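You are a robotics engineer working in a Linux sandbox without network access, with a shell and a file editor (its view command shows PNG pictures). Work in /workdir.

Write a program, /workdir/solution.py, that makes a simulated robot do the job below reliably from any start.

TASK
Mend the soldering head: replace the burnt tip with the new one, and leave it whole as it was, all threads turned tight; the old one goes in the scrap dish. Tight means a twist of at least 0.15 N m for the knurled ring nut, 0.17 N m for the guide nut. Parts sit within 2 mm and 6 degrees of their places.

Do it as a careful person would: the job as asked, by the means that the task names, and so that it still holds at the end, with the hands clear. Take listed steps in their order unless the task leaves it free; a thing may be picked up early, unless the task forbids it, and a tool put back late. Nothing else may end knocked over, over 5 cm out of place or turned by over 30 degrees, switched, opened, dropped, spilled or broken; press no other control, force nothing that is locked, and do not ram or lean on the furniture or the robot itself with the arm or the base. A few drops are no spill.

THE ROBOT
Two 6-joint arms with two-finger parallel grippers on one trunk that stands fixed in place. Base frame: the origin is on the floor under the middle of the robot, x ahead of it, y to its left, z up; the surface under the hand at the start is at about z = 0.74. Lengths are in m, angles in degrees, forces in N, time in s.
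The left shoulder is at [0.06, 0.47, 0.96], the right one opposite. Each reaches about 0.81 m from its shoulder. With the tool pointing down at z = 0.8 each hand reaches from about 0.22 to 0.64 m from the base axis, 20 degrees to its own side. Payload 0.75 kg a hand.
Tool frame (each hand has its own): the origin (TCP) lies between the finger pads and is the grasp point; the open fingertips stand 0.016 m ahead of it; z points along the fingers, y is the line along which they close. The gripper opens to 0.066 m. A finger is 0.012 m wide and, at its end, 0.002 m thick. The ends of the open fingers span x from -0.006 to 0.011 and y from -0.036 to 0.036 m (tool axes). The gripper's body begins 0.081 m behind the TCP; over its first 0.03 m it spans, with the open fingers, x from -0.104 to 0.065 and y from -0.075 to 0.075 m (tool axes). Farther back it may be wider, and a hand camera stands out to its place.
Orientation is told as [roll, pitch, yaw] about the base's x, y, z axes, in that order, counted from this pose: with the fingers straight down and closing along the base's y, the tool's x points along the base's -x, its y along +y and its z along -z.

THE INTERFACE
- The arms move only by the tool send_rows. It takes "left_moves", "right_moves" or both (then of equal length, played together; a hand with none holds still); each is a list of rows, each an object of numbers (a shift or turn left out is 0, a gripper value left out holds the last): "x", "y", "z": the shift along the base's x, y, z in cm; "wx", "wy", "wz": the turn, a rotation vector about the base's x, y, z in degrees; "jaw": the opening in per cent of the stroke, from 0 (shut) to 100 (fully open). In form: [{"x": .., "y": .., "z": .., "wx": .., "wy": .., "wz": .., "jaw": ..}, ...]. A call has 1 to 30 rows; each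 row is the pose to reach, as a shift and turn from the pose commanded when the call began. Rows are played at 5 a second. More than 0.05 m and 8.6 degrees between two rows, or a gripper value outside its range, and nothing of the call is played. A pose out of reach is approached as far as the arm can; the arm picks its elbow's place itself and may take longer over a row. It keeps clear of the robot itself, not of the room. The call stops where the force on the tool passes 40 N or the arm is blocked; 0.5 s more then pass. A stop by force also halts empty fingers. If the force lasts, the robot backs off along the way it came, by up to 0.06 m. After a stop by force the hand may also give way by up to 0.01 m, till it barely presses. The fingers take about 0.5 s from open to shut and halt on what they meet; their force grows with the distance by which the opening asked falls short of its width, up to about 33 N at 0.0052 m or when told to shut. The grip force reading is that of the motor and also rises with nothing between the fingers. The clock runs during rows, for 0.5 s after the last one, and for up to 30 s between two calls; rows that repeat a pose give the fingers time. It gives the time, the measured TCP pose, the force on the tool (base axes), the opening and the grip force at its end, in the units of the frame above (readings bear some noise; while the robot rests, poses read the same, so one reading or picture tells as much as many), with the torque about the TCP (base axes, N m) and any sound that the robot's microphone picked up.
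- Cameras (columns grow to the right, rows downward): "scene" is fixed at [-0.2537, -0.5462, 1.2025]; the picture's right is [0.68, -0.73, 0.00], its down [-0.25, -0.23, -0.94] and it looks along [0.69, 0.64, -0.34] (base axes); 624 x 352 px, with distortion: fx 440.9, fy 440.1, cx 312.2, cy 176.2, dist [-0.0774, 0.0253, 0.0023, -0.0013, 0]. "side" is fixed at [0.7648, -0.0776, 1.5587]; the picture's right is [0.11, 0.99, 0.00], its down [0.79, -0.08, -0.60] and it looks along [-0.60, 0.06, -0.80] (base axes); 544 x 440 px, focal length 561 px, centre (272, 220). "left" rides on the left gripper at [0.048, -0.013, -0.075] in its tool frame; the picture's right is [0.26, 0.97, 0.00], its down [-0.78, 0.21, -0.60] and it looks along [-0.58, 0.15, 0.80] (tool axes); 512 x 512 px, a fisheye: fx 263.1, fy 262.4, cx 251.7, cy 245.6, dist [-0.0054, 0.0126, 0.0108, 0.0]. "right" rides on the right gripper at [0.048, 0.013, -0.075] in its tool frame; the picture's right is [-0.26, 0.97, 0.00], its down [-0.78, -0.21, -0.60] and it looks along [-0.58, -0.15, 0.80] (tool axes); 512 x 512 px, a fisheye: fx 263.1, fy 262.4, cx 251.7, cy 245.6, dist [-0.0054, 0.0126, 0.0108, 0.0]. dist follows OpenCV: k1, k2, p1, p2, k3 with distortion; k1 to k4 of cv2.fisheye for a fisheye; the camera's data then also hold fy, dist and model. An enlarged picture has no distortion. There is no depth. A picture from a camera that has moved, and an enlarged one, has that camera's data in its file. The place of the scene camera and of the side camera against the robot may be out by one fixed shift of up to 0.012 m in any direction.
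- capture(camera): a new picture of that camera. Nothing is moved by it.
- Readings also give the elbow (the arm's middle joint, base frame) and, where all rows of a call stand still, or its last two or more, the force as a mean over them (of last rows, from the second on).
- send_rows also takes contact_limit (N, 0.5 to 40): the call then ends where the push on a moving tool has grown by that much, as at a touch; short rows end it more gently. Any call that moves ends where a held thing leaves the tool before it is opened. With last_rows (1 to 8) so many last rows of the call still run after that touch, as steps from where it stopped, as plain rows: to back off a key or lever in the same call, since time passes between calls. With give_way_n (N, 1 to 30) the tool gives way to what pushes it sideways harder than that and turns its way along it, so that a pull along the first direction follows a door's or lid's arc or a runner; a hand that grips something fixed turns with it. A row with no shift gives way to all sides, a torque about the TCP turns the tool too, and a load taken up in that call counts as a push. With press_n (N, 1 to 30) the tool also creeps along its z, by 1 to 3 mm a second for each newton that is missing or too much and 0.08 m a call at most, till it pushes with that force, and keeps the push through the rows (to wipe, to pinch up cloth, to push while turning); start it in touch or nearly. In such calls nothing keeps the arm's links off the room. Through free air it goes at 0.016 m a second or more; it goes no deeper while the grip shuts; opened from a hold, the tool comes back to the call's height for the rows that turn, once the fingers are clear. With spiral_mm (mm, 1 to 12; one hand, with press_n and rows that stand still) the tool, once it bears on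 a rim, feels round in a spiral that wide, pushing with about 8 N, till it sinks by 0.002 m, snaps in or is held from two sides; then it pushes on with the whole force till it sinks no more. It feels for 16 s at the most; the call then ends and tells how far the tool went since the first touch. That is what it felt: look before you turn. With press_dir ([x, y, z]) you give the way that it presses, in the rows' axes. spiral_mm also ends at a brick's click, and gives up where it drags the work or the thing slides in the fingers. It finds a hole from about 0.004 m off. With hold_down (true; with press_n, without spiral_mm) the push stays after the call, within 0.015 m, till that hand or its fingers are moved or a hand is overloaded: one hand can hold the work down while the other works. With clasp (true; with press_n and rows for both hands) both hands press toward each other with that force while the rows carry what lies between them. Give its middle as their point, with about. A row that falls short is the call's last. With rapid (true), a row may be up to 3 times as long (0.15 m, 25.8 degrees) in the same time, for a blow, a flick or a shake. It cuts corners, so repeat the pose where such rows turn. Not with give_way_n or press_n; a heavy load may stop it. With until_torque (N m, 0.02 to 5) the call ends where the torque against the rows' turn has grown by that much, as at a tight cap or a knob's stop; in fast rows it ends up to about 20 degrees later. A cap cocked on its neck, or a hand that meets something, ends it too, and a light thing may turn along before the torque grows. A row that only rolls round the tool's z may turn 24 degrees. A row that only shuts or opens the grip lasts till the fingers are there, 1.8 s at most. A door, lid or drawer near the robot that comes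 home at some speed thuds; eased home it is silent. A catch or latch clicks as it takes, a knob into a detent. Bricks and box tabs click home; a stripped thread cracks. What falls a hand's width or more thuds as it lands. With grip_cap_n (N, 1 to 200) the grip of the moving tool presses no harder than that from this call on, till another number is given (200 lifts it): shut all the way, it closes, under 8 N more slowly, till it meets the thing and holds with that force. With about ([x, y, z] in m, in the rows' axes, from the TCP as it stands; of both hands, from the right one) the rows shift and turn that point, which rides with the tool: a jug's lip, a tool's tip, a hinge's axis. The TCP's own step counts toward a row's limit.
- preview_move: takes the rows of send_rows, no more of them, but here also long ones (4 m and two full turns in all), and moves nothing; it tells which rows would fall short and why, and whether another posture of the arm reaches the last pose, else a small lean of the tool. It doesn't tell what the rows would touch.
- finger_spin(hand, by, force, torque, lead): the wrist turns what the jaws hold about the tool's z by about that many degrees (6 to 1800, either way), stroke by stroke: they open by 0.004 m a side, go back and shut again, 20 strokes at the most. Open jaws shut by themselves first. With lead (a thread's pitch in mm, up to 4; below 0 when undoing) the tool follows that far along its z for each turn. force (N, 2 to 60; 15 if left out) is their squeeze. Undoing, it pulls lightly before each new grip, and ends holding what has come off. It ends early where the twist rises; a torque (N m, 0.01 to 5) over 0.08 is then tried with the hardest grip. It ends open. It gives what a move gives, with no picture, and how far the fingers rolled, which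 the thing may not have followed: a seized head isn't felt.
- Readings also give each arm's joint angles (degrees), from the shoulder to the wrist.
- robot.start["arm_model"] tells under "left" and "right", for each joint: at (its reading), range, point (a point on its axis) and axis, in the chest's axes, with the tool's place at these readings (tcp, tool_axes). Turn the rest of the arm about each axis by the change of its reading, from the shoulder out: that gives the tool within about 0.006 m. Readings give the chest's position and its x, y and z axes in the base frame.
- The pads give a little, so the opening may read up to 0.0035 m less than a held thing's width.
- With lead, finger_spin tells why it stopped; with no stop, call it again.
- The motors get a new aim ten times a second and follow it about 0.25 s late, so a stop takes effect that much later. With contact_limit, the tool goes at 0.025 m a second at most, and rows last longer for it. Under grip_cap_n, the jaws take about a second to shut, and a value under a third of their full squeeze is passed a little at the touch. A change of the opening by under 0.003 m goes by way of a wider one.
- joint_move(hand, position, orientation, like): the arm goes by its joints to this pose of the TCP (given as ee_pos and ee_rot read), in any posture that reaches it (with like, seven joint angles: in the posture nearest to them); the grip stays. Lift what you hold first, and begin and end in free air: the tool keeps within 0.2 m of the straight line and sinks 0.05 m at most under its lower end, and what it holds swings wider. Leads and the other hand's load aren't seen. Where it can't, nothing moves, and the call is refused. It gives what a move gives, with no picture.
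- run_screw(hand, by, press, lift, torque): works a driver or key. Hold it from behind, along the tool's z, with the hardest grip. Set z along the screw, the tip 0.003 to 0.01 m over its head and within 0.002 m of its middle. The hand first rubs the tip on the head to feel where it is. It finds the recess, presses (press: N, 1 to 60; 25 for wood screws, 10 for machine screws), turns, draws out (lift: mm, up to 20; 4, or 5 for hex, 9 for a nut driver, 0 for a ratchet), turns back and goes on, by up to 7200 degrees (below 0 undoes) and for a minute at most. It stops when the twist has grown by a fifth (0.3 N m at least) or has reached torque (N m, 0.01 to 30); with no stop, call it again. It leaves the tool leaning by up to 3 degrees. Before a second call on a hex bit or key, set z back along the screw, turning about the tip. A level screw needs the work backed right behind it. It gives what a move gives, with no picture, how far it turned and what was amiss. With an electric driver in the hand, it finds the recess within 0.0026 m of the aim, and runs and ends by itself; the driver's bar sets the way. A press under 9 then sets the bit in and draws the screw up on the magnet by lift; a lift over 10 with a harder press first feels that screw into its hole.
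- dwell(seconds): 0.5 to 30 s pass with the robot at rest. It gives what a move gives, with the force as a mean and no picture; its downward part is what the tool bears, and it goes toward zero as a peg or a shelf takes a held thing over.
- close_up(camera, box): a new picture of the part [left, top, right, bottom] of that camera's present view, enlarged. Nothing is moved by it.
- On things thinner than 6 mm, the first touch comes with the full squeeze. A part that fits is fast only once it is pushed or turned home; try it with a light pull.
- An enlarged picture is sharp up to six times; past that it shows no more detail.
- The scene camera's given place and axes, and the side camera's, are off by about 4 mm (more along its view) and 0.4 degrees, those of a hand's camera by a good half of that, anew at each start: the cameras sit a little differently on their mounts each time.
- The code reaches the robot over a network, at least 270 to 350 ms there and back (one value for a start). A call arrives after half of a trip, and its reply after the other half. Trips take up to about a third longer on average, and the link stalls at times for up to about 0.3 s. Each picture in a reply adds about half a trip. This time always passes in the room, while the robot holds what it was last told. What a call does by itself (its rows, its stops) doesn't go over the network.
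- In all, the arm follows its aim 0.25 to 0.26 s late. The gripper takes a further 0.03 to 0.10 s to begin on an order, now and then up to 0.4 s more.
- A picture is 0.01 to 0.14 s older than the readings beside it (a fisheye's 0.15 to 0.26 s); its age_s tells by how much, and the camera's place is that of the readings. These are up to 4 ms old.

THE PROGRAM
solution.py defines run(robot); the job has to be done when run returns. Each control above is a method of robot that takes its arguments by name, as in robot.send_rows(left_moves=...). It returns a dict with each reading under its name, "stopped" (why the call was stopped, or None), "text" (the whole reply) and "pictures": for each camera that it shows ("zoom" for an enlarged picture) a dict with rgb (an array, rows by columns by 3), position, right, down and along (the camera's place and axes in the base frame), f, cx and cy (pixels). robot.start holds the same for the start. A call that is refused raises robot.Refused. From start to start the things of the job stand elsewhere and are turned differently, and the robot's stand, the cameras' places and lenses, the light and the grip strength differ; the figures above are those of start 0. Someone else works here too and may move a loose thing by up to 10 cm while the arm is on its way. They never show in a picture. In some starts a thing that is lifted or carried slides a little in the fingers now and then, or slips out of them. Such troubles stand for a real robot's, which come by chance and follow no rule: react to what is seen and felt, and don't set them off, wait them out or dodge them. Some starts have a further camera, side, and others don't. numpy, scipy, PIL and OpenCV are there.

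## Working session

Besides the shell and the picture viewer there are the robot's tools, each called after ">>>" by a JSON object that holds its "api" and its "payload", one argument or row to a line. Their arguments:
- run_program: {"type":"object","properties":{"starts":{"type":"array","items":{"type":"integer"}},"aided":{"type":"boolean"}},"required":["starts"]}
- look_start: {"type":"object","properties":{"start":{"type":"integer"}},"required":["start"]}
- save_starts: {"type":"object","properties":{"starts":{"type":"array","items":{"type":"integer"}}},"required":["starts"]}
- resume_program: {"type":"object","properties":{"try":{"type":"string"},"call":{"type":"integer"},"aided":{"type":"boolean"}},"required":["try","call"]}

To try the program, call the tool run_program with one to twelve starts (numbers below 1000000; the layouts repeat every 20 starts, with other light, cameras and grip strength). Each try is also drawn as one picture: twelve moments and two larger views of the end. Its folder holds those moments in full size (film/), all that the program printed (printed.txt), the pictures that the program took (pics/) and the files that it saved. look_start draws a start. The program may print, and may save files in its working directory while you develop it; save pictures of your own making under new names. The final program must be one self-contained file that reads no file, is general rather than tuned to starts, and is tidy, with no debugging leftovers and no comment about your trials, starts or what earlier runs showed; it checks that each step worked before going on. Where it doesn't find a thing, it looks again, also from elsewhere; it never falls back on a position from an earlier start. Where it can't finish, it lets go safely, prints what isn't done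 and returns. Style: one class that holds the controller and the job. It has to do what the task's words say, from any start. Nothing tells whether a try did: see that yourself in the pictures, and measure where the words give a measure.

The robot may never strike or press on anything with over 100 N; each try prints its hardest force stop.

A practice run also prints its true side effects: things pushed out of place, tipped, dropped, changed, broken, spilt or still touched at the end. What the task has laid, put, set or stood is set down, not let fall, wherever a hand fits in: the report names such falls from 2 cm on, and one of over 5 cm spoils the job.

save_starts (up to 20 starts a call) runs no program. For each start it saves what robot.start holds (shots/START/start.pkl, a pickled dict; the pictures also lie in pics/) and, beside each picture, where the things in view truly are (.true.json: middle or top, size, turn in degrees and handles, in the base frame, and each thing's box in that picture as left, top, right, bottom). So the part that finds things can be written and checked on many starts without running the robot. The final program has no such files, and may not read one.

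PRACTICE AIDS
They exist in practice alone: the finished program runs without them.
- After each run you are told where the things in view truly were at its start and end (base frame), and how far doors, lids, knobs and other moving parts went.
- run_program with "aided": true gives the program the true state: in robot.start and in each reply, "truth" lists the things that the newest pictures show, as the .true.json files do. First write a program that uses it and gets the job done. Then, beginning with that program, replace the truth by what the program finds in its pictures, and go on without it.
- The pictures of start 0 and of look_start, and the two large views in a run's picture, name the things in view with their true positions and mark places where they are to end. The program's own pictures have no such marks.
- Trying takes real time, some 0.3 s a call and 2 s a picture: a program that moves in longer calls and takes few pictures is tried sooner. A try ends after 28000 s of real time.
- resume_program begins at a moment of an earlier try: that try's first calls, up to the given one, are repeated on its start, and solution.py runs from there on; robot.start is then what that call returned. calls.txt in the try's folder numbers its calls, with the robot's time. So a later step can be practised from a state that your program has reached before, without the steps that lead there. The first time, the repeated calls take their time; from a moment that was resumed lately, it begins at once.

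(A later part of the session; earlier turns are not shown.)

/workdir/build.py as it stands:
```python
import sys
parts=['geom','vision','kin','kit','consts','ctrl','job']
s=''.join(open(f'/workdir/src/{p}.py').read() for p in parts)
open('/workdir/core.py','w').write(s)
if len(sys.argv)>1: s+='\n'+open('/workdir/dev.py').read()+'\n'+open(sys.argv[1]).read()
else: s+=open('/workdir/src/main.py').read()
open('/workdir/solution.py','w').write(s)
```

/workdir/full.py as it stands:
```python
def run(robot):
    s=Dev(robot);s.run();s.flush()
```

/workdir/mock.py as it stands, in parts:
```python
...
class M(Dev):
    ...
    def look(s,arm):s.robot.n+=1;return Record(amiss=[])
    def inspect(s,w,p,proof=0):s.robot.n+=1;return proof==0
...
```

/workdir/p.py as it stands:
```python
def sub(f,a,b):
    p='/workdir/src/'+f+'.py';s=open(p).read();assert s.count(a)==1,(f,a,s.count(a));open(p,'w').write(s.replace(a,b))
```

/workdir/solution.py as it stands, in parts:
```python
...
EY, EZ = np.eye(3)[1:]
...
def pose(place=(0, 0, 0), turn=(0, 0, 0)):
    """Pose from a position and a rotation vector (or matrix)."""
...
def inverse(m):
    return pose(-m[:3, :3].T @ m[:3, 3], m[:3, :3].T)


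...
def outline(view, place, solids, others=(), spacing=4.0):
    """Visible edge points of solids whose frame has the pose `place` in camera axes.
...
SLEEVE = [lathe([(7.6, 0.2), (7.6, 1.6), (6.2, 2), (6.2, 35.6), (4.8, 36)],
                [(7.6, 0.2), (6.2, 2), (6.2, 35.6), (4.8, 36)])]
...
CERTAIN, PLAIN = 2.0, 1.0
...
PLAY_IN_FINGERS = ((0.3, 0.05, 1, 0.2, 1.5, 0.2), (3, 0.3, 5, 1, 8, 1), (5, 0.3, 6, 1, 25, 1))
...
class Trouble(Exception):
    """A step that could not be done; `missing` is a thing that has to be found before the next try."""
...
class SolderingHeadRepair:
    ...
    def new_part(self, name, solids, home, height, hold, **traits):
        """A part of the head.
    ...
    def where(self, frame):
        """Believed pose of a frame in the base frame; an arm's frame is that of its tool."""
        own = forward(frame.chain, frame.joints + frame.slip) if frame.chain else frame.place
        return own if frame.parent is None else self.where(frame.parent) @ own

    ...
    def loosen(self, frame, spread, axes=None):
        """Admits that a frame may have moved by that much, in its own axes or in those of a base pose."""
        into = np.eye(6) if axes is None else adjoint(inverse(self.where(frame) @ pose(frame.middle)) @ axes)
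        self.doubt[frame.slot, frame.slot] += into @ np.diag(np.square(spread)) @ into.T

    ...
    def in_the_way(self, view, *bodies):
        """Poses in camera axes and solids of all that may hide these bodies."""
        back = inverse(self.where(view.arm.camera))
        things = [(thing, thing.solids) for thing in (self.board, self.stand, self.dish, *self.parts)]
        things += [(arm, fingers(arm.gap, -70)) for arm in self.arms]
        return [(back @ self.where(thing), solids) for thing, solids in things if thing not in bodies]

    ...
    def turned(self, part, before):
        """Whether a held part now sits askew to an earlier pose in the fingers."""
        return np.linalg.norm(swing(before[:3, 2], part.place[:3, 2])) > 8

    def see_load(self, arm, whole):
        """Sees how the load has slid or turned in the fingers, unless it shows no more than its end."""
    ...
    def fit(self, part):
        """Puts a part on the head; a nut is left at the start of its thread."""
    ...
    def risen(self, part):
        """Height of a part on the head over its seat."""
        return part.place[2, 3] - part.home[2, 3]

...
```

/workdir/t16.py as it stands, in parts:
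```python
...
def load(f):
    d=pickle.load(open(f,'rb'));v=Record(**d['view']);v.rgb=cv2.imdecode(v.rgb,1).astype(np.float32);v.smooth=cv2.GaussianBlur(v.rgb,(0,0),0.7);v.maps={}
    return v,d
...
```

```bash
cd /workdir; cat > pp.py <<'E'
from p import sub
sub('ctrl','PLAY_IN_FINGERS = ((0.3, 0.05, 1, 0.2, 1.5, 0.2), (3, 0.3, 5, 1, 8, 1), (5, 0.3, 6, 1, 25, 1))',
 'PLAY_IN_FINGERS = ((0.3, 0.05, 1, 0.2, 1.5, 0.2), (3, 0.6, 5, 2, 8, 2), (5, 0.6, 6, 2, 25, 2))')
sub('ctrl','''# Proof asked of a picture for a part that is sought in the open, and for one that peeps out of another.
''','''# Share of an outline that has to lie on a picture's edges, and the same for a grey part whose place is known.
AGREEMENT, FAINT = 0.45, 0.35
# Proof asked of a picture for a part that is sought in the open, and for one that peeps out of another.
''')
sub('ctrl','''                       large=large, chain=None, slot=slice(len(self.doubt), len(self.doubt) + 6))''',
'''                       large=large, grey=False, chain=None, slot=slice(len(self.doubt), len(self.doubt) + 6))''')
sub('ctrl','''                                      stances=range(-180, 180, 30), shelf=(-58, 194), falls=((90, 13), (180, 16.5)))''',
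'''                                      stances=range(-180, 180, 30), shelf=(-58, 194), falls=((90, 13), (180, 16.5)),
                                      grey=True)''')
sub('ctrl','''        self.sleeve = self.new_part("sleeve", SLEEVE, 834 * EZ, height=36, width=11.2, opening=26,
                                    hold=(0, 0, 31), ledges=(67, 52), shelf=(-58, 194), falls=((94, 13),), squeeze=11)''',
'''        self.sleeve = self.new_part("sleeve", SLEEVE, 834 * EZ, height=36, width=11.2, opening=26, squeeze=11,
                                    hold=(0, 0, 31), ledges=(67, 52), shelf=(-58, 194), falls=((94, 13),), grey=True)''')
sub('ctrl','''        if fit.points < 20 or fit.agreement < 0.45 + proof / math.sqrt(fit.points) or fit.surprise > 7:
''','''        least = FAINT if body.grey and not proof else AGREEMENT
        if fit.points < 20 or fit.agreement < least + proof / math.sqrt(fit.points) or fit.surprise > 7:
''')
sub('job','''        lifts = dict.fromkeys((part.thread, part.thread / 2, 0, *part.ledges[1:]))
''','''        last = float(np.clip(self.risen(part), 0, part.thread)) if part.parent is self.stand else part.thread
        lifts = dict.fromkeys((last, part.thread, part.thread / 2, 0, *part.ledges[1:]))
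''')
sub('job','''        """Sees how the load has slid or turned in the fingers, unless it shows no more than its end."""
        part, before = arm.load, arm.load.place
        place = inverse(arm.camera.place) @ part.place
        if len(outline(whole, place, part.solids, self.in_the_way(whole, part)).points) < 26:
            return
        for spread, proof in zip(PLAY_IN_FINGERS, (CERTAIN, PLAIN, 0)):
            self.loosen(part, spread, self.where(arm) @ pose(8 * EZ))
            if self.inspect(whole, part, proof):
                break
        else:
            raise Trouble(f"the {part.name} is not seen in the fingers")
        if self.turned(part, before):
            raise Trouble(f"the {part.name} has turned in the fingers")

    def look_at(self, arm, site):
        """Looks at the kit and the load, and makes sure of the dish if that is the site."""
        view = self.look(arm)
        self.see_load(arm, view)
''','''        """Sees how the load has slid or turned in the fingers; false if it ought to show and is not made out."""
        part, before, doubt = arm.load, arm.load.place, self.doubt.copy()
        place = inverse(arm.camera.place) @ part.place
        if len(outline(whole, place, part.solids, self.in_the_way(whole, part)).points) < 26:
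            return True
        for spread, proof in zip(PLAY_IN_FINGERS, (CERTAIN, PLAIN, 0)):
            self.loosen(part, spread, self.where(arm) @ pose(8 * EZ))
            if self.inspect(whole, part, proof):
                part.needs_regrip = self.turned(part, part.as_taken)
                if self.turned(part, before):
                    raise Trouble(f"the {part.name} has turned in the fingers")
                return True
        self.doubt, part.needs_regrip = doubt, True
        return False

    def look_at(self, arm, site):
        """Looks at the kit and the load, and makes sure of the dish if that is the site."""
        view = self.look(arm)
        if not self.see_load(arm, view) and site.frame is self.stand:
            raise Trouble(f"the {arm.load.name} is not seen in the fingers")
''')
sub('job','''        arm.load, part.as_taken, start = part, part.place, self.where(arm)
''','''        arm.load, start = part, self.where(arm)
        part.as_taken, part.needs_regrip = part.place, False
''')
sub('job','''        if part.parent in self.arms and self.turned(part, part.as_taken):
''','''        if part.parent in self.arms and part.needs_regrip:
''')
sub('job','''        for _ in range(6):
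            try:
                if missing:''','''        for _ in range(9):
            try:
                if missing:''')
sub('job','''                if searches > 1:''','''                if searches > 2:''')
E
python pp.py && OMP_NUM_THREADS=1 timeout 500 python -u mock.py "[0,11]" 2>&1 | tail; python build.py full.py; awk 'length>120' solution.py | head -3
```

```text
    im=cv2.resize(np.clip(view.rgb,0,255).astype(np.uint8)[:,:,::-1],None,fx=scale,fy=scale,interpolation=cv2.INTER_CUBIC)
    def __init__(s,robot,n=0): s.r=robot;s.n=n;s.start=robot.start;s.Refused=robot.Refused;s.truth={};s.last=robot.start;s.note(robot.start)
MODELS={'board':'BOARD','stand':'STAND','guide nut':'GUIDE_NUT','wire guide':'GUIDE','ring nut':'RING_NUT','sleeve':'SLEEVE','burnt tip':'TIP','new tip':'TIP','scrap dish':'DISH'}Traceback (most recent call last):
  File "/workdir/pp.py", line 2, in <module>
    sub('ctrl','PLAY_IN_FINGERS = ((0.3, 0.05, 1, 0.2, 1.5, 0.2), (3, 0.3, 5, 1, 8, 1), (5, 0.3, 6, 1, 25, 1))',
    ~~~^^^^^^^^^^^^^^^^^^^^^^^^^^^^^^^^^^^^^^^^^^^^^^^^^^^^^^^^^^^^^^^^^^^^^^^^^^^^^^^^^^^^^^^^^^^^^^^^^^^^^^^^^
     'PLAY_IN_FINGERS = ((0.3, 0.05, 1, 0.2, 1.5, 0.2), (3, 0.6, 5, 2, 8, 2), (5, 0.6, 6, 2, 25, 2))')
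     ^^^^^^^^^^^^^^^^^^^^^^^^^^^^^^^^^^^^^^^^^^^^^^^^^^^^^^^^^^^^^^^^^^^^^^^^^^^^^^^^^^^^^^^^^^^^^^^^^
  File "/workdir/p.py", line 2, in sub
    p='/workdir/src/'+f+'.py';s=open(p).read();assert s.count(a)==1,(f,a,s.count(a));open(p,'w').write(s.replace(a,b))
                                                      ^^^^^^^^^^^^^
AssertionError: ('ctrl', 'PLAY_IN_FINGERS = ((0.3, 0.05, 1, 0.2, 1.5, 0.2), (3, 0.3, 5, 1, 8, 1), (5, 0.3, 6, 1, 25, 1))', 0)
```

```bash
cd /workdir; sed -i "s/^sub('ctrl','PLAY_IN/sub('consts','PLAY_IN/; s/^sub('ctrl','''# Proof/sub('consts','''# Proof/" pp.py; python pp.py && OMP_NUM_THREADS=1 timeout 500 python -u mock.py "[0,11]" 2>&1 | tail; python build.py; awk 'length>120' solution.py | head -3;  python build.py full.py
```

```text
L 0 [0.35, 0.04] [0.375, -0.234, 0.758] 52.0
  scrap the burnt tip                    calls  22 clear 1.6 stand@147 [('right', 35)] [ 60.  42. 123.  10. 102.  24.] 1s
  fit the new tip                        calls  22 clear 1.6 stand@178 [('right', 6)] [60. 51. 93. 10. 98. 24.] 1s
The head is whole again with its new tip.
  calls 350 t 658
L 11 [0.45, 0.09] [0.405, -0.095, 0.758] -90.0
  scrap the burnt tip                    calls  21 clear 1.7 stand@145 [('left', 25)] [ 62.  54. 111.  26.  86.  95.] 1s
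  fit the new tip                        calls  23 clear 1.7 stand@177 [('right', 35)] [62. 52. 91. 18. 90. 29.] 1s
The head is whole again with its new tip.
  calls 352 t 662
```

>>> {"api": "run_program", "payload": {
  "starts": [126,130,135,180,181,182,183,184,185,186,187,188],
  "aided": true
}}

```text
start 126: the program ran to its end; ended at 920 s after 439 calls; force stops 0; side effects: none; picture: runs/040_start126/film.png
truly, at the start (base frame, m): new tip middle [0.45, 0.01, 0.778], turned -90.0 degrees; tip sleeve middle [0.4, 0.19, 0.852], turned -90.0 degrees; wire guide middle [0.4, 0.148, 0.878], turned -90.0 degrees; knurled ring nut middle [0.4, 0.19, 0.833], turned -90.0 degrees; guide nut middle [0.4, 0.12, 0.865], turned -90.0 degrees; burnt tip middle [0.4, 0.19, 0.862], turned -90.0 degrees; scrap dish top [0.355, 0.005, 0.752], turned -90.0 degrees; scrap dish middle [0.355, 0.005, 0.758], turned -90.0 degrees; service stand middle [0.4, 0.19, 0.809], turned -90.0 degrees; brown kit board middle [0.4, 0.17, 0.751], turned -90.0 degrees; soldering head leaflet middle [0.667, 0.091, 0.873], turned -85.0 degrees
truly, at the end (base frame, m): new tip middle [0.395, 0.188, 0.862], turned -69.0 degrees; tip sleeve middle [0.395, 0.187, 0.852], turned -86.0 degrees; wire guide middle [0.394, 0.145, 0.878], turned -92.0 degrees; knurled ring nut middle [0.396, 0.187, 0.833], turned 125.0 degrees; guide nut middle [0.394, 0.117, 0.865], turned 14.0 degrees; burnt tip middle [0.352, 0.01, 0.757], turned 52.0 degrees; scrap dish top [0.355, 0.005, 0.752], turned -90.0 degrees; service stand middle [0.396, 0.187, 0.809], turned -92.0 degrees; brown kit board middle [0.4, 0.17, 0.751], turned -90.0 degrees
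The head is whole again with its new tip.

start 130: the program ran to its end; ended at 950 s after 456 calls; force stops 0; side effects: none; picture: runs/040_start130/film.png
truly, at the start (base frame, m): new tip middle [0.4, -0.09, 0.778], turned -90.0 degrees; tip sleeve middle [0.35, 0.09, 0.852], turned -90.0 degrees; wire guide middle [0.35, 0.048, 0.878], turned -90.0 degrees; knurled ring nut middle [0.35, 0.09, 0.833], turned -90.0 degrees; guide nut middle [0.35, 0.02, 0.865], turned -90.0 degrees; burnt tip middle [0.35, 0.09, 0.862], turned -90.0 degrees; scrap dish top [0.332, -0.062, 0.752], turned -96.0 degrees; scrap dish middle [0.332, -0.062, 0.758], turned -96.0 degrees; service stand middle [0.35, 0.09, 0.809], turned -90.0 degrees; brown kit board middle [0.35, 0.07, 0.751], turned -90.0 degrees; soldering head leaflet middle [0.604, 0.17, 0.873], turned -89.0 degrees
truly, at the end (base frame, m): new tip middle [0.348, 0.087, 0.862], turned -74.0 degrees; tip sleeve middle [0.348, 0.087, 0.852], turned -92.0 degrees; wire guide middle [0.349, 0.045, 0.878], turned -88.0 degrees; knurled ring nut middle [0.348, 0.087, 0.833], turned 106.0 degrees; guide nut middle [0.35, 0.017, 0.865], turned 62.0 degrees; burnt tip middle [0.34, -0.062, 0.757], turned -127.0 degrees; scrap dish top [0.332, -0.062, 0.752], turned -96.0 degrees; soldering head leaflet middle [0.604, 0.17, 0.873], turned -89.0 degrees; service stand middle [0.348, 0.087, 0.809], turned -88.0 degrees
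The head is whole again with its new tip.

start 135: the program ran to its end; ended at 944 s after 445 calls; force stops 0; side effects: none; picture: runs/040_start135/film.png
truly, at the start (base frame, m): new tip middle [0.45, 0.01, 0.778], turned -90.0 degrees; tip sleeve middle [0.4, 0.19, 0.852], turned -90.0 degrees; wire guide middle [0.4, 0.148, 0.878], turned -90.0 degrees; knurled ring nut middle [0.4, 0.19, 0.833], turned -90.0 degrees; guide nut middle [0.4, 0.12, 0.865], turned -90.0 degrees; burnt tip middle [0.4, 0.19, 0.862], turned -90.0 degrees; scrap dish top [0.367, 0.006, 0.752], turned 28.0 degrees; scrap dish middle [0.367, 0.006, 0.758], turned 28.0 degrees; service stand middle [0.4, 0.19, 0.809], turned -90.0 degrees; brown kit board middle [0.4, 0.17, 0.751], turned -90.0 degrees; soldering head leaflet middle [0.689, 0.165, 0.873], turned -94.0 degrees
truly, at the end (base frame, m): new tip middle [0.395, 0.187, 0.862], turned -77.0 degrees; tip sleeve middle [0.395, 0.187, 0.852], turned -90.0 degrees; wire guide middle [0.394, 0.145, 0.878], turned -92.0 degrees; knurled ring nut middle [0.396, 0.187, 0.833], turned 118.0 degrees; guide nut middle [0.393, 0.117, 0.865], turned 35.0 degrees; burnt tip middle [0.363, 0.008, 0.757], turned -116.0 degrees; scrap dish top [0.367, 0.006, 0.752], turned 28.0 degrees; service stand middle [0.396, 0.187, 0.809], turned -92.0 degrees; brown kit board middle [0.4, 0.17, 0.751], turned -90.0 degrees; soldering head leaflet middle [0.689, 0.165, 0.873], turned -94.0 degrees
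The head is whole again with its new tip.

start 180: the program ran to its end; ended at 905 s after 446 calls; force stops 0; side effects: none; picture: runs/040_start180/film.png
truly, at the start (base frame, m): new tip middle [0.4, -0.14, 0.778], turned -90.0 degrees; tip sleeve middle [0.35, 0.04, 0.852], turned -90.0 degrees; wire guide middle [0.35, -0.002, 0.878], turned -90.0 degrees; knurled ring nut middle [0.35, 0.04, 0.833], turned -90.0 degrees; guide nut middle [0.35, -0.03, 0.865], turned -90.0 degrees; burnt tip middle [0.35, 0.04, 0.862], turned -90.0 degrees; scrap dish top [0.375, -0.234, 0.752], turned 52.0 degrees; service stand middle [0.35, 0.04, 0.809], turned -90.0 degrees; brown kit board middle [0.35, 0.02, 0.751], turned -90.0 degrees; soldering head leaflet middle [0.589, 0.003, 0.873], turned -92.0 degrees; scrap dish middle [0.375, -0.234, 0.758], turned 52.0 degrees
truly, at the end (base frame, m): new tip middle [0.354, 0.034, 0.862], turned -73.0 degrees; tip sleeve middle [0.354, 0.034, 0.852], turned -82.0 degrees; wire guide middle [0.355, -0.008, 0.878], turned -88.0 degrees; knurled ring nut middle [0.354, 0.034, 0.833], turned 137.0 degrees; guide nut middle [0.355, -0.036, 0.865], turned 29.0 degrees; burnt tip middle [0.391, -0.235, 0.757], turned -29.0 degrees; scrap dish top [0.375, -0.234, 0.752], turned 52.0 degrees; scrap dish middle [0.375, -0.234, 0.758], turned 52.0 degrees
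The head is whole again with its new tip.

start 181: the program ran to its end; ended at 1180 s after 606 calls; force stops 0; side effects: none; picture: runs/040_start181/film.png
truly, at the start (base frame, m): new tip middle [0.45, -0.14, 0.778], turned -90.0 degrees; tip sleeve middle [0.4, 0.04, 0.852], turned -90.0 degrees; wire guide middle [0.4, -0.002, 0.878], turned -90.0 degrees; knurled ring nut middle [0.4, 0.04, 0.833], turned -90.0 degrees; guide nut middle [0.4, -0.03, 0.865], turned -90.0 degrees; burnt tip middle [0.4, 0.04, 0.862], turned -90.0 degrees; scrap dish top [0.435, -0.218, 0.752], turned 25.0 degrees; service stand middle [0.4, 0.04, 0.809], turned -90.0 degrees; scrap dish middle [0.435, -0.218, 0.758], turned 25.0 degrees; brown kit board middle [0.4, 0.02, 0.751], turned -90.0 degrees
truly, at the end (base frame, m): new tip middle [0.401, 0.038, 0.862], turned -75.0 degrees; tip sleeve middle [0.401, 0.038, 0.852], turned -119.0 degrees; wire guide middle [0.401, -0.004, 0.878], turned -90.0 degrees; knurled ring nut middle [0.4, 0.038, 0.833], turned 96.0 degrees; guide nut middle [0.4, -0.032, 0.865], turned -24.0 degrees; burnt tip middle [0.431, -0.223, 0.757], turned 129.0 degrees; scrap dish top [0.435, -0.218, 0.752], turned 25.0 degrees; scrap dish middle [0.435, -0.218, 0.758], turned 25.0 degrees
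take off the sleeve and the ring nut: the burnt tip came along in the sleeve
take off the sleeve and the ring nut: the burnt tip came along in the sleeve
take off the sleeve and the ring nut: the burnt tip came along in the sleeve
The head is whole again with its new tip.

start 182: the program ran to its end; ended at 1017 s after 492 calls; force stops 0; side effects: none; picture: runs/040_start182/film.png
truly, at the start (base frame, m): new tip middle [0.4, -0.09, 0.778], turned -90.0 degrees; tip sleeve middle [0.35, 0.09, 0.852], turned -90.0 degrees; wire guide middle [0.35, 0.048, 0.878], turned -90.0 degrees; knurled ring nut middle [0.35, 0.09, 0.833], turned -90.0 degrees; guide nut middle [0.35, 0.02, 0.865], turned -90.0 degrees; burnt tip middle [0.35, 0.09, 0.862], turned -90.0 degrees; scrap dish top [0.33, -0.123, 0.752], turned 86.0 degrees; service stand middle [0.35, 0.09, 0.809], turned -90.0 degrees; brown kit board middle [0.35, 0.07, 0.751], turned -90.0 degrees; scrap dish middle [0.33, -0.123, 0.758], turned 86.0 degrees; soldering head leaflet middle [0.613, -0.011, 0.873], turned -93.0 degrees
truly, at the end (base frame, m): new tip middle [0.348, 0.087, 0.862], turned -72.0 degrees; tip sleeve middle [0.349, 0.087, 0.852], turned -93.0 degrees; wire guide middle [0.349, 0.044, 0.878], turned -89.0 degrees; knurled ring nut middle [0.348, 0.087, 0.833], turned 121.0 degrees; guide nut middle [0.35, 0.017, 0.865], turned 58.0 degrees; burnt tip middle [0.327, -0.126, 0.757], turned 51.0 degrees; scrap dish top [0.33, -0.123, 0.752], turned 86.0 degrees; scrap dish middle [0.33, -0.123, 0.758], turned 86.0 degrees; service stand middle [0.348, 0.087, 0.809], turned -89.0 degrees
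scrap the burnt tip: the burnt tip is not seen where it was set down
The head is whole again with its new tip.

start 183: the program ran to its end; ended at 944 s after 480 calls; force stops 0; side effects: none; picture: runs/040_start183/film.png
truly, at the start (base frame, m): new tip middle [0.4, 0.06, 0.778], turned -90.0 degrees; tip sleeve middle [0.35, 0.24, 0.852], turned -90.0 degrees; wire guide middle [0.35, 0.198, 0.878], turned -90.0 degrees; knurled ring nut middle [0.35, 0.24, 0.833], turned -90.0 degrees; guide nut middle [0.35, 0.17, 0.865], turned -90.0 degrees; burnt tip middle [0.35, 0.24, 0.862], turned -90.0 degrees; scrap dish top [0.409, -0.041, 0.752], turned 127.0 degrees; scrap dish middle [0.409, -0.041, 0.758], turned 127.0 degrees; service stand middle [0.35, 0.24, 0.809], turned -90.0 degrees; brown kit board middle [0.35, 0.22, 0.751], turned -90.0 degrees; soldering head leaflet middle [0.636, 0.157, 0.873], turned -99.0 degrees
truly, at the end (base frame, m): new tip middle [0.346, 0.236, 0.862], turned -90.0 degrees; tip sleeve middle [0.346, 0.236, 0.852], turned -87.0 degrees; wire guide middle [0.346, 0.194, 0.878], turned -90.0 degrees; knurled ring nut middle [0.346, 0.236, 0.833], turned 114.0 degrees; guide nut middle [0.345, 0.166, 0.865], turned 48.0 degrees; burnt tip middle [0.405, -0.042, 0.757], turned -144.0 degrees; scrap dish top [0.409, -0.042, 0.752], turned 127.0 degrees; service stand middle [0.346, 0.236, 0.809], turned -91.0 degrees; brown kit board middle [0.35, 0.22, 0.751], turned -90.0 degrees; soldering head leaflet middle [0.636, 0.157, 0.873], turned -99.0 degrees
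The head is whole again with its new tip.

start 184: the program ran to its end; ended at 1092 s after 536 calls; force stops 0; side effects: none; picture: runs/040_start184/film.png
truly, at the start (base frame, m): new tip middle [0.45, -0.09, 0.778], turned -90.0 degrees; tip sleeve middle [0.4, 0.09, 0.852], turned -90.0 degrees; wire guide middle [0.4, 0.048, 0.878], turned -90.0 degrees; knurled ring nut middle [0.4, 0.09, 0.833], turned -90.0 degrees; guide nut middle [0.4, 0.02, 0.865], turned -90.0 degrees; burnt tip middle [0.4, 0.09, 0.862], turned -90.0 degrees; scrap dish top [0.456, -0.182, 0.752], turned 94.0 degrees; scrap dish middle [0.456, -0.182, 0.758], turned 94.0 degrees; service stand middle [0.4, 0.09, 0.809], turned -90.0 degrees; brown kit board middle [0.4, 0.07, 0.751], turned -90.0 degrees; soldering head leaflet middle [0.679, 0.054, 0.873], turned -97.0 degrees
truly, at the end (base frame, m): new tip middle [0.391, 0.083, 0.862], turned -73.0 degrees; tip sleeve middle [0.391, 0.083, 0.852], turned -79.0 degrees; wire guide middle [0.392, 0.041, 0.878], turned -88.0 degrees; knurled ring nut middle [0.391, 0.084, 0.833], turned 118.0 degrees; guide nut middle [0.394, 0.014, 0.865], turned 51.0 degrees; burnt tip middle [0.459, -0.18, 0.757], turned 5.0 degrees; scrap dish top [0.457, -0.182, 0.752], turned 94.0 degrees; scrap dish middle [0.457, -0.182, 0.758], turned 94.0 degrees; service stand middle [0.391, 0.084, 0.809], turned -88.0 degrees
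take off the sleeve and the ring nut: the sleeve left the fingers
take off the sleeve and the ring nut: the left arm was stopped in row 6 (left hand): the held thing left the tool; the commanded pose is now the measured one
fit the wire guide: the wire guide has turned in the fingers
The head is whole again with its new tip.

start 185: the program ran to its end; ended at 929 s after 468 calls; force stops 0; side effects: none; picture: runs/040_start185/film.png
truly, at the start (base frame, m): new tip middle [0.45, -0.09, 0.778], turned -90.0 degrees; tip sleeve middle [0.4, 0.09, 0.852], turned -90.0 degrees; wire guide middle [0.4, 0.048, 0.878], turned -90.0 degrees; knurled ring nut middle [0.4, 0.09, 0.833], turned -90.0 degrees; guide nut middle [0.4, 0.02, 0.865], turned -90.0 degrees; burnt tip middle [0.4, 0.09, 0.862], turned -90.0 degrees; scrap dish top [0.371, -0.079, 0.752], turned 75.0 degrees; scrap dish middle [0.371, -0.079, 0.758], turned 75.0 degrees; service stand middle [0.4, 0.09, 0.809], turned -90.0 degrees; brown kit board middle [0.4, 0.07, 0.751], turned -90.0 degrees; soldering head leaflet middle [0.667, 0.134, 0.873], turned -92.0 degrees
truly, at the end (base frame, m): new tip middle [0.393, 0.088, 0.862], turned -75.0 degrees; tip sleeve middle [0.393, 0.088, 0.852], turned -86.0 degrees; wire guide middle [0.392, 0.046, 0.878], turned -91.0 degrees; knurled ring nut middle [0.392, 0.088, 0.833], turned 127.0 degrees; guide nut middle [0.391, 0.018, 0.865], turned 31.0 degrees; burnt tip middle [0.379, -0.082, 0.757], turned -138.0 degrees; scrap dish top [0.371, -0.079, 0.752], turned 75.0 degrees; soldering head leaflet middle [0.667, 0.134, 0.873], turned -92.0 degrees; service stand middle [0.392, 0.088, 0.809], turned -91.0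 degrees; scrap dish middle [0.371, -0.079, 0.758], turned 75.0 degrees
The head is whole again with its new tip.

start 186: the program ran to its end; ended at 937 s after 454 calls; force stops 0; side effects: none; picture: runs/040_start186/film.png
truly, at the start (base frame, m): new tip middle [0.45, 0.01, 0.778], turned -90.0 degrees; tip sleeve middle [0.4, 0.19, 0.852], turned -90.0 degrees; wire guide middle [0.4, 0.148, 0.878], turned -90.0 degrees; knurled ring nut middle [0.4, 0.19, 0.833], turned -90.0 degrees; guide nut middle [0.4, 0.12, 0.865], turned -90.0 degrees; burnt tip middle [0.4, 0.19, 0.862], turned -90.0 degrees; scrap dish top [0.355, 0.005, 0.752], turned -90.0 degrees; scrap dish middle [0.355, 0.005, 0.758], turned -90.0 degrees; service stand middle [0.4, 0.19, 0.809], turned -90.0 degrees; brown kit board middle [0.4, 0.17, 0.751], turned -90.0 degrees
truly, at the end (base frame, m): new tip middle [0.397, 0.187, 0.862], turned -86.0 degrees; tip sleeve middle [0.397, 0.187, 0.852], turned -83.0 degrees; wire guide middle [0.399, 0.145, 0.878], turned -86.0 degrees; knurled ring nut middle [0.397, 0.188, 0.833], turned 131.0 degrees; guide nut middle [0.401, 0.118, 0.865], turned 28.0 degrees; burnt tip middle [0.35, 0.009, 0.757], turned 42.0 degrees; scrap dish top [0.355, 0.005, 0.752], turned -90.0 degrees; service stand middle [0.397, 0.188, 0.809], turned -87.0 degrees; brown kit board middle [0.4, 0.17, 0.751], turned -90.0 degrees
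The head is whole again with its new tip.

start 187: the program ran to its end; ended at 879 s after 430 calls; force stops 0; side effects: none; picture: runs/040_start187/film.png
truly, at the start (base frame, m): new tip middle [0.45, 0.01, 0.778], turned -90.0 degrees; tip sleeve middle [0.4, 0.19, 0.852], turned -90.0 degrees; wire guide middle [0.4, 0.148, 0.878], turned -90.0 degrees; knurled ring nut middle [0.4, 0.19, 0.833], turned -90.0 degrees; guide nut middle [0.4, 0.12, 0.865], turned -90.0 degrees; burnt tip middle [0.4, 0.19, 0.862], turned -90.0 degrees; scrap dish top [0.434, -0.064, 0.752], turned 9.0 degrees; scrap dish middle [0.434, -0.064, 0.758], turned 9.0 degrees; service stand middle [0.4, 0.19, 0.809], turned -90.0 degrees; brown kit board middle [0.4, 0.17, 0.751], turned -90.0 degrees
truly, at the end (base frame, m): new tip middle [0.396, 0.187, 0.862], turned -91.0 degrees; tip sleeve middle [0.396, 0.187, 0.852], turned -91.0 degrees; wire guide middle [0.395, 0.145, 0.878], turned -91.0 degrees; knurled ring nut middle [0.396, 0.187, 0.833], turned 121.0 degrees; guide nut middle [0.395, 0.117, 0.865], turned -24.0 degrees; burnt tip middle [0.428, -0.063, 0.757], turned -128.0 degrees; scrap dish top [0.434, -0.064, 0.752], turned 9.0 degrees; service stand middle [0.396, 0.187, 0.809], turned -91.0 degrees; brown kit board middle [0.4, 0.17, 0.751], turned -90.0 degrees; soldering head leaflet middle [0.679, 0.164, 0.873], turned -103.0 degrees
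The head is whole again with its new tip.

start 188: the program ran to its end; ended at 923 s after 435 calls; force stops 0; side effects: none; picture: runs/040_start188/film.png
truly, at the start (base frame, m): new tip middle [0.4, -0.04, 0.778], turned -90.0 degrees; tip sleeve middle [0.35, 0.14, 0.852], turned -90.0 degrees; wire guide middle [0.35, 0.098, 0.878], turned -90.0 degrees; knurled ring nut middle [0.35, 0.14, 0.833], turned -90.0 degrees; guide nut middle [0.35, 0.07, 0.865], turned -90.0 degrees; burnt tip middle [0.35, 0.14, 0.862], turned -90.0 degrees; scrap dish top [0.4, -0.138, 0.752], turned 88.0 degrees; scrap dish middle [0.4, -0.138, 0.758], turned 88.0 degrees; service stand middle [0.35, 0.14, 0.809], turned -90.0 degrees; brown kit board middle [0.35, 0.12, 0.751], turned -90.0 degrees; soldering head leaflet middle [0.6, 0.072, 0.873], turned -86.0 degrees
truly, at the end (base frame, m): new tip middle [0.345, 0.138, 0.862], turned -75.0 degrees; tip sleeve middle [0.345, 0.138, 0.852], turned -84.0 degrees; wire guide middle [0.346, 0.095, 0.878], turned -90.0 degrees; knurled ring nut middle [0.346, 0.138, 0.833], turned 113.0 degrees; guide nut middle [0.345, 0.068, 0.865], turned 36.0 degrees; burnt tip middle [0.397, -0.133, 0.757], turned -141.0 degrees; scrap dish top [0.4, -0.138, 0.752], turned 88.0 degrees; service stand middle [0.346, 0.138, 0.809], turned -90.0 degrees; scrap dish middle [0.4, -0.138, 0.758], turned 88.0 degrees; brown kit board middle [0.35, 0.12, 0.751], turned -90.0 degrees; soldering head leaflet middle [0.6, 0.072, 0.873], turned -86.0 degrees
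The head is whole again with its new tip.
```

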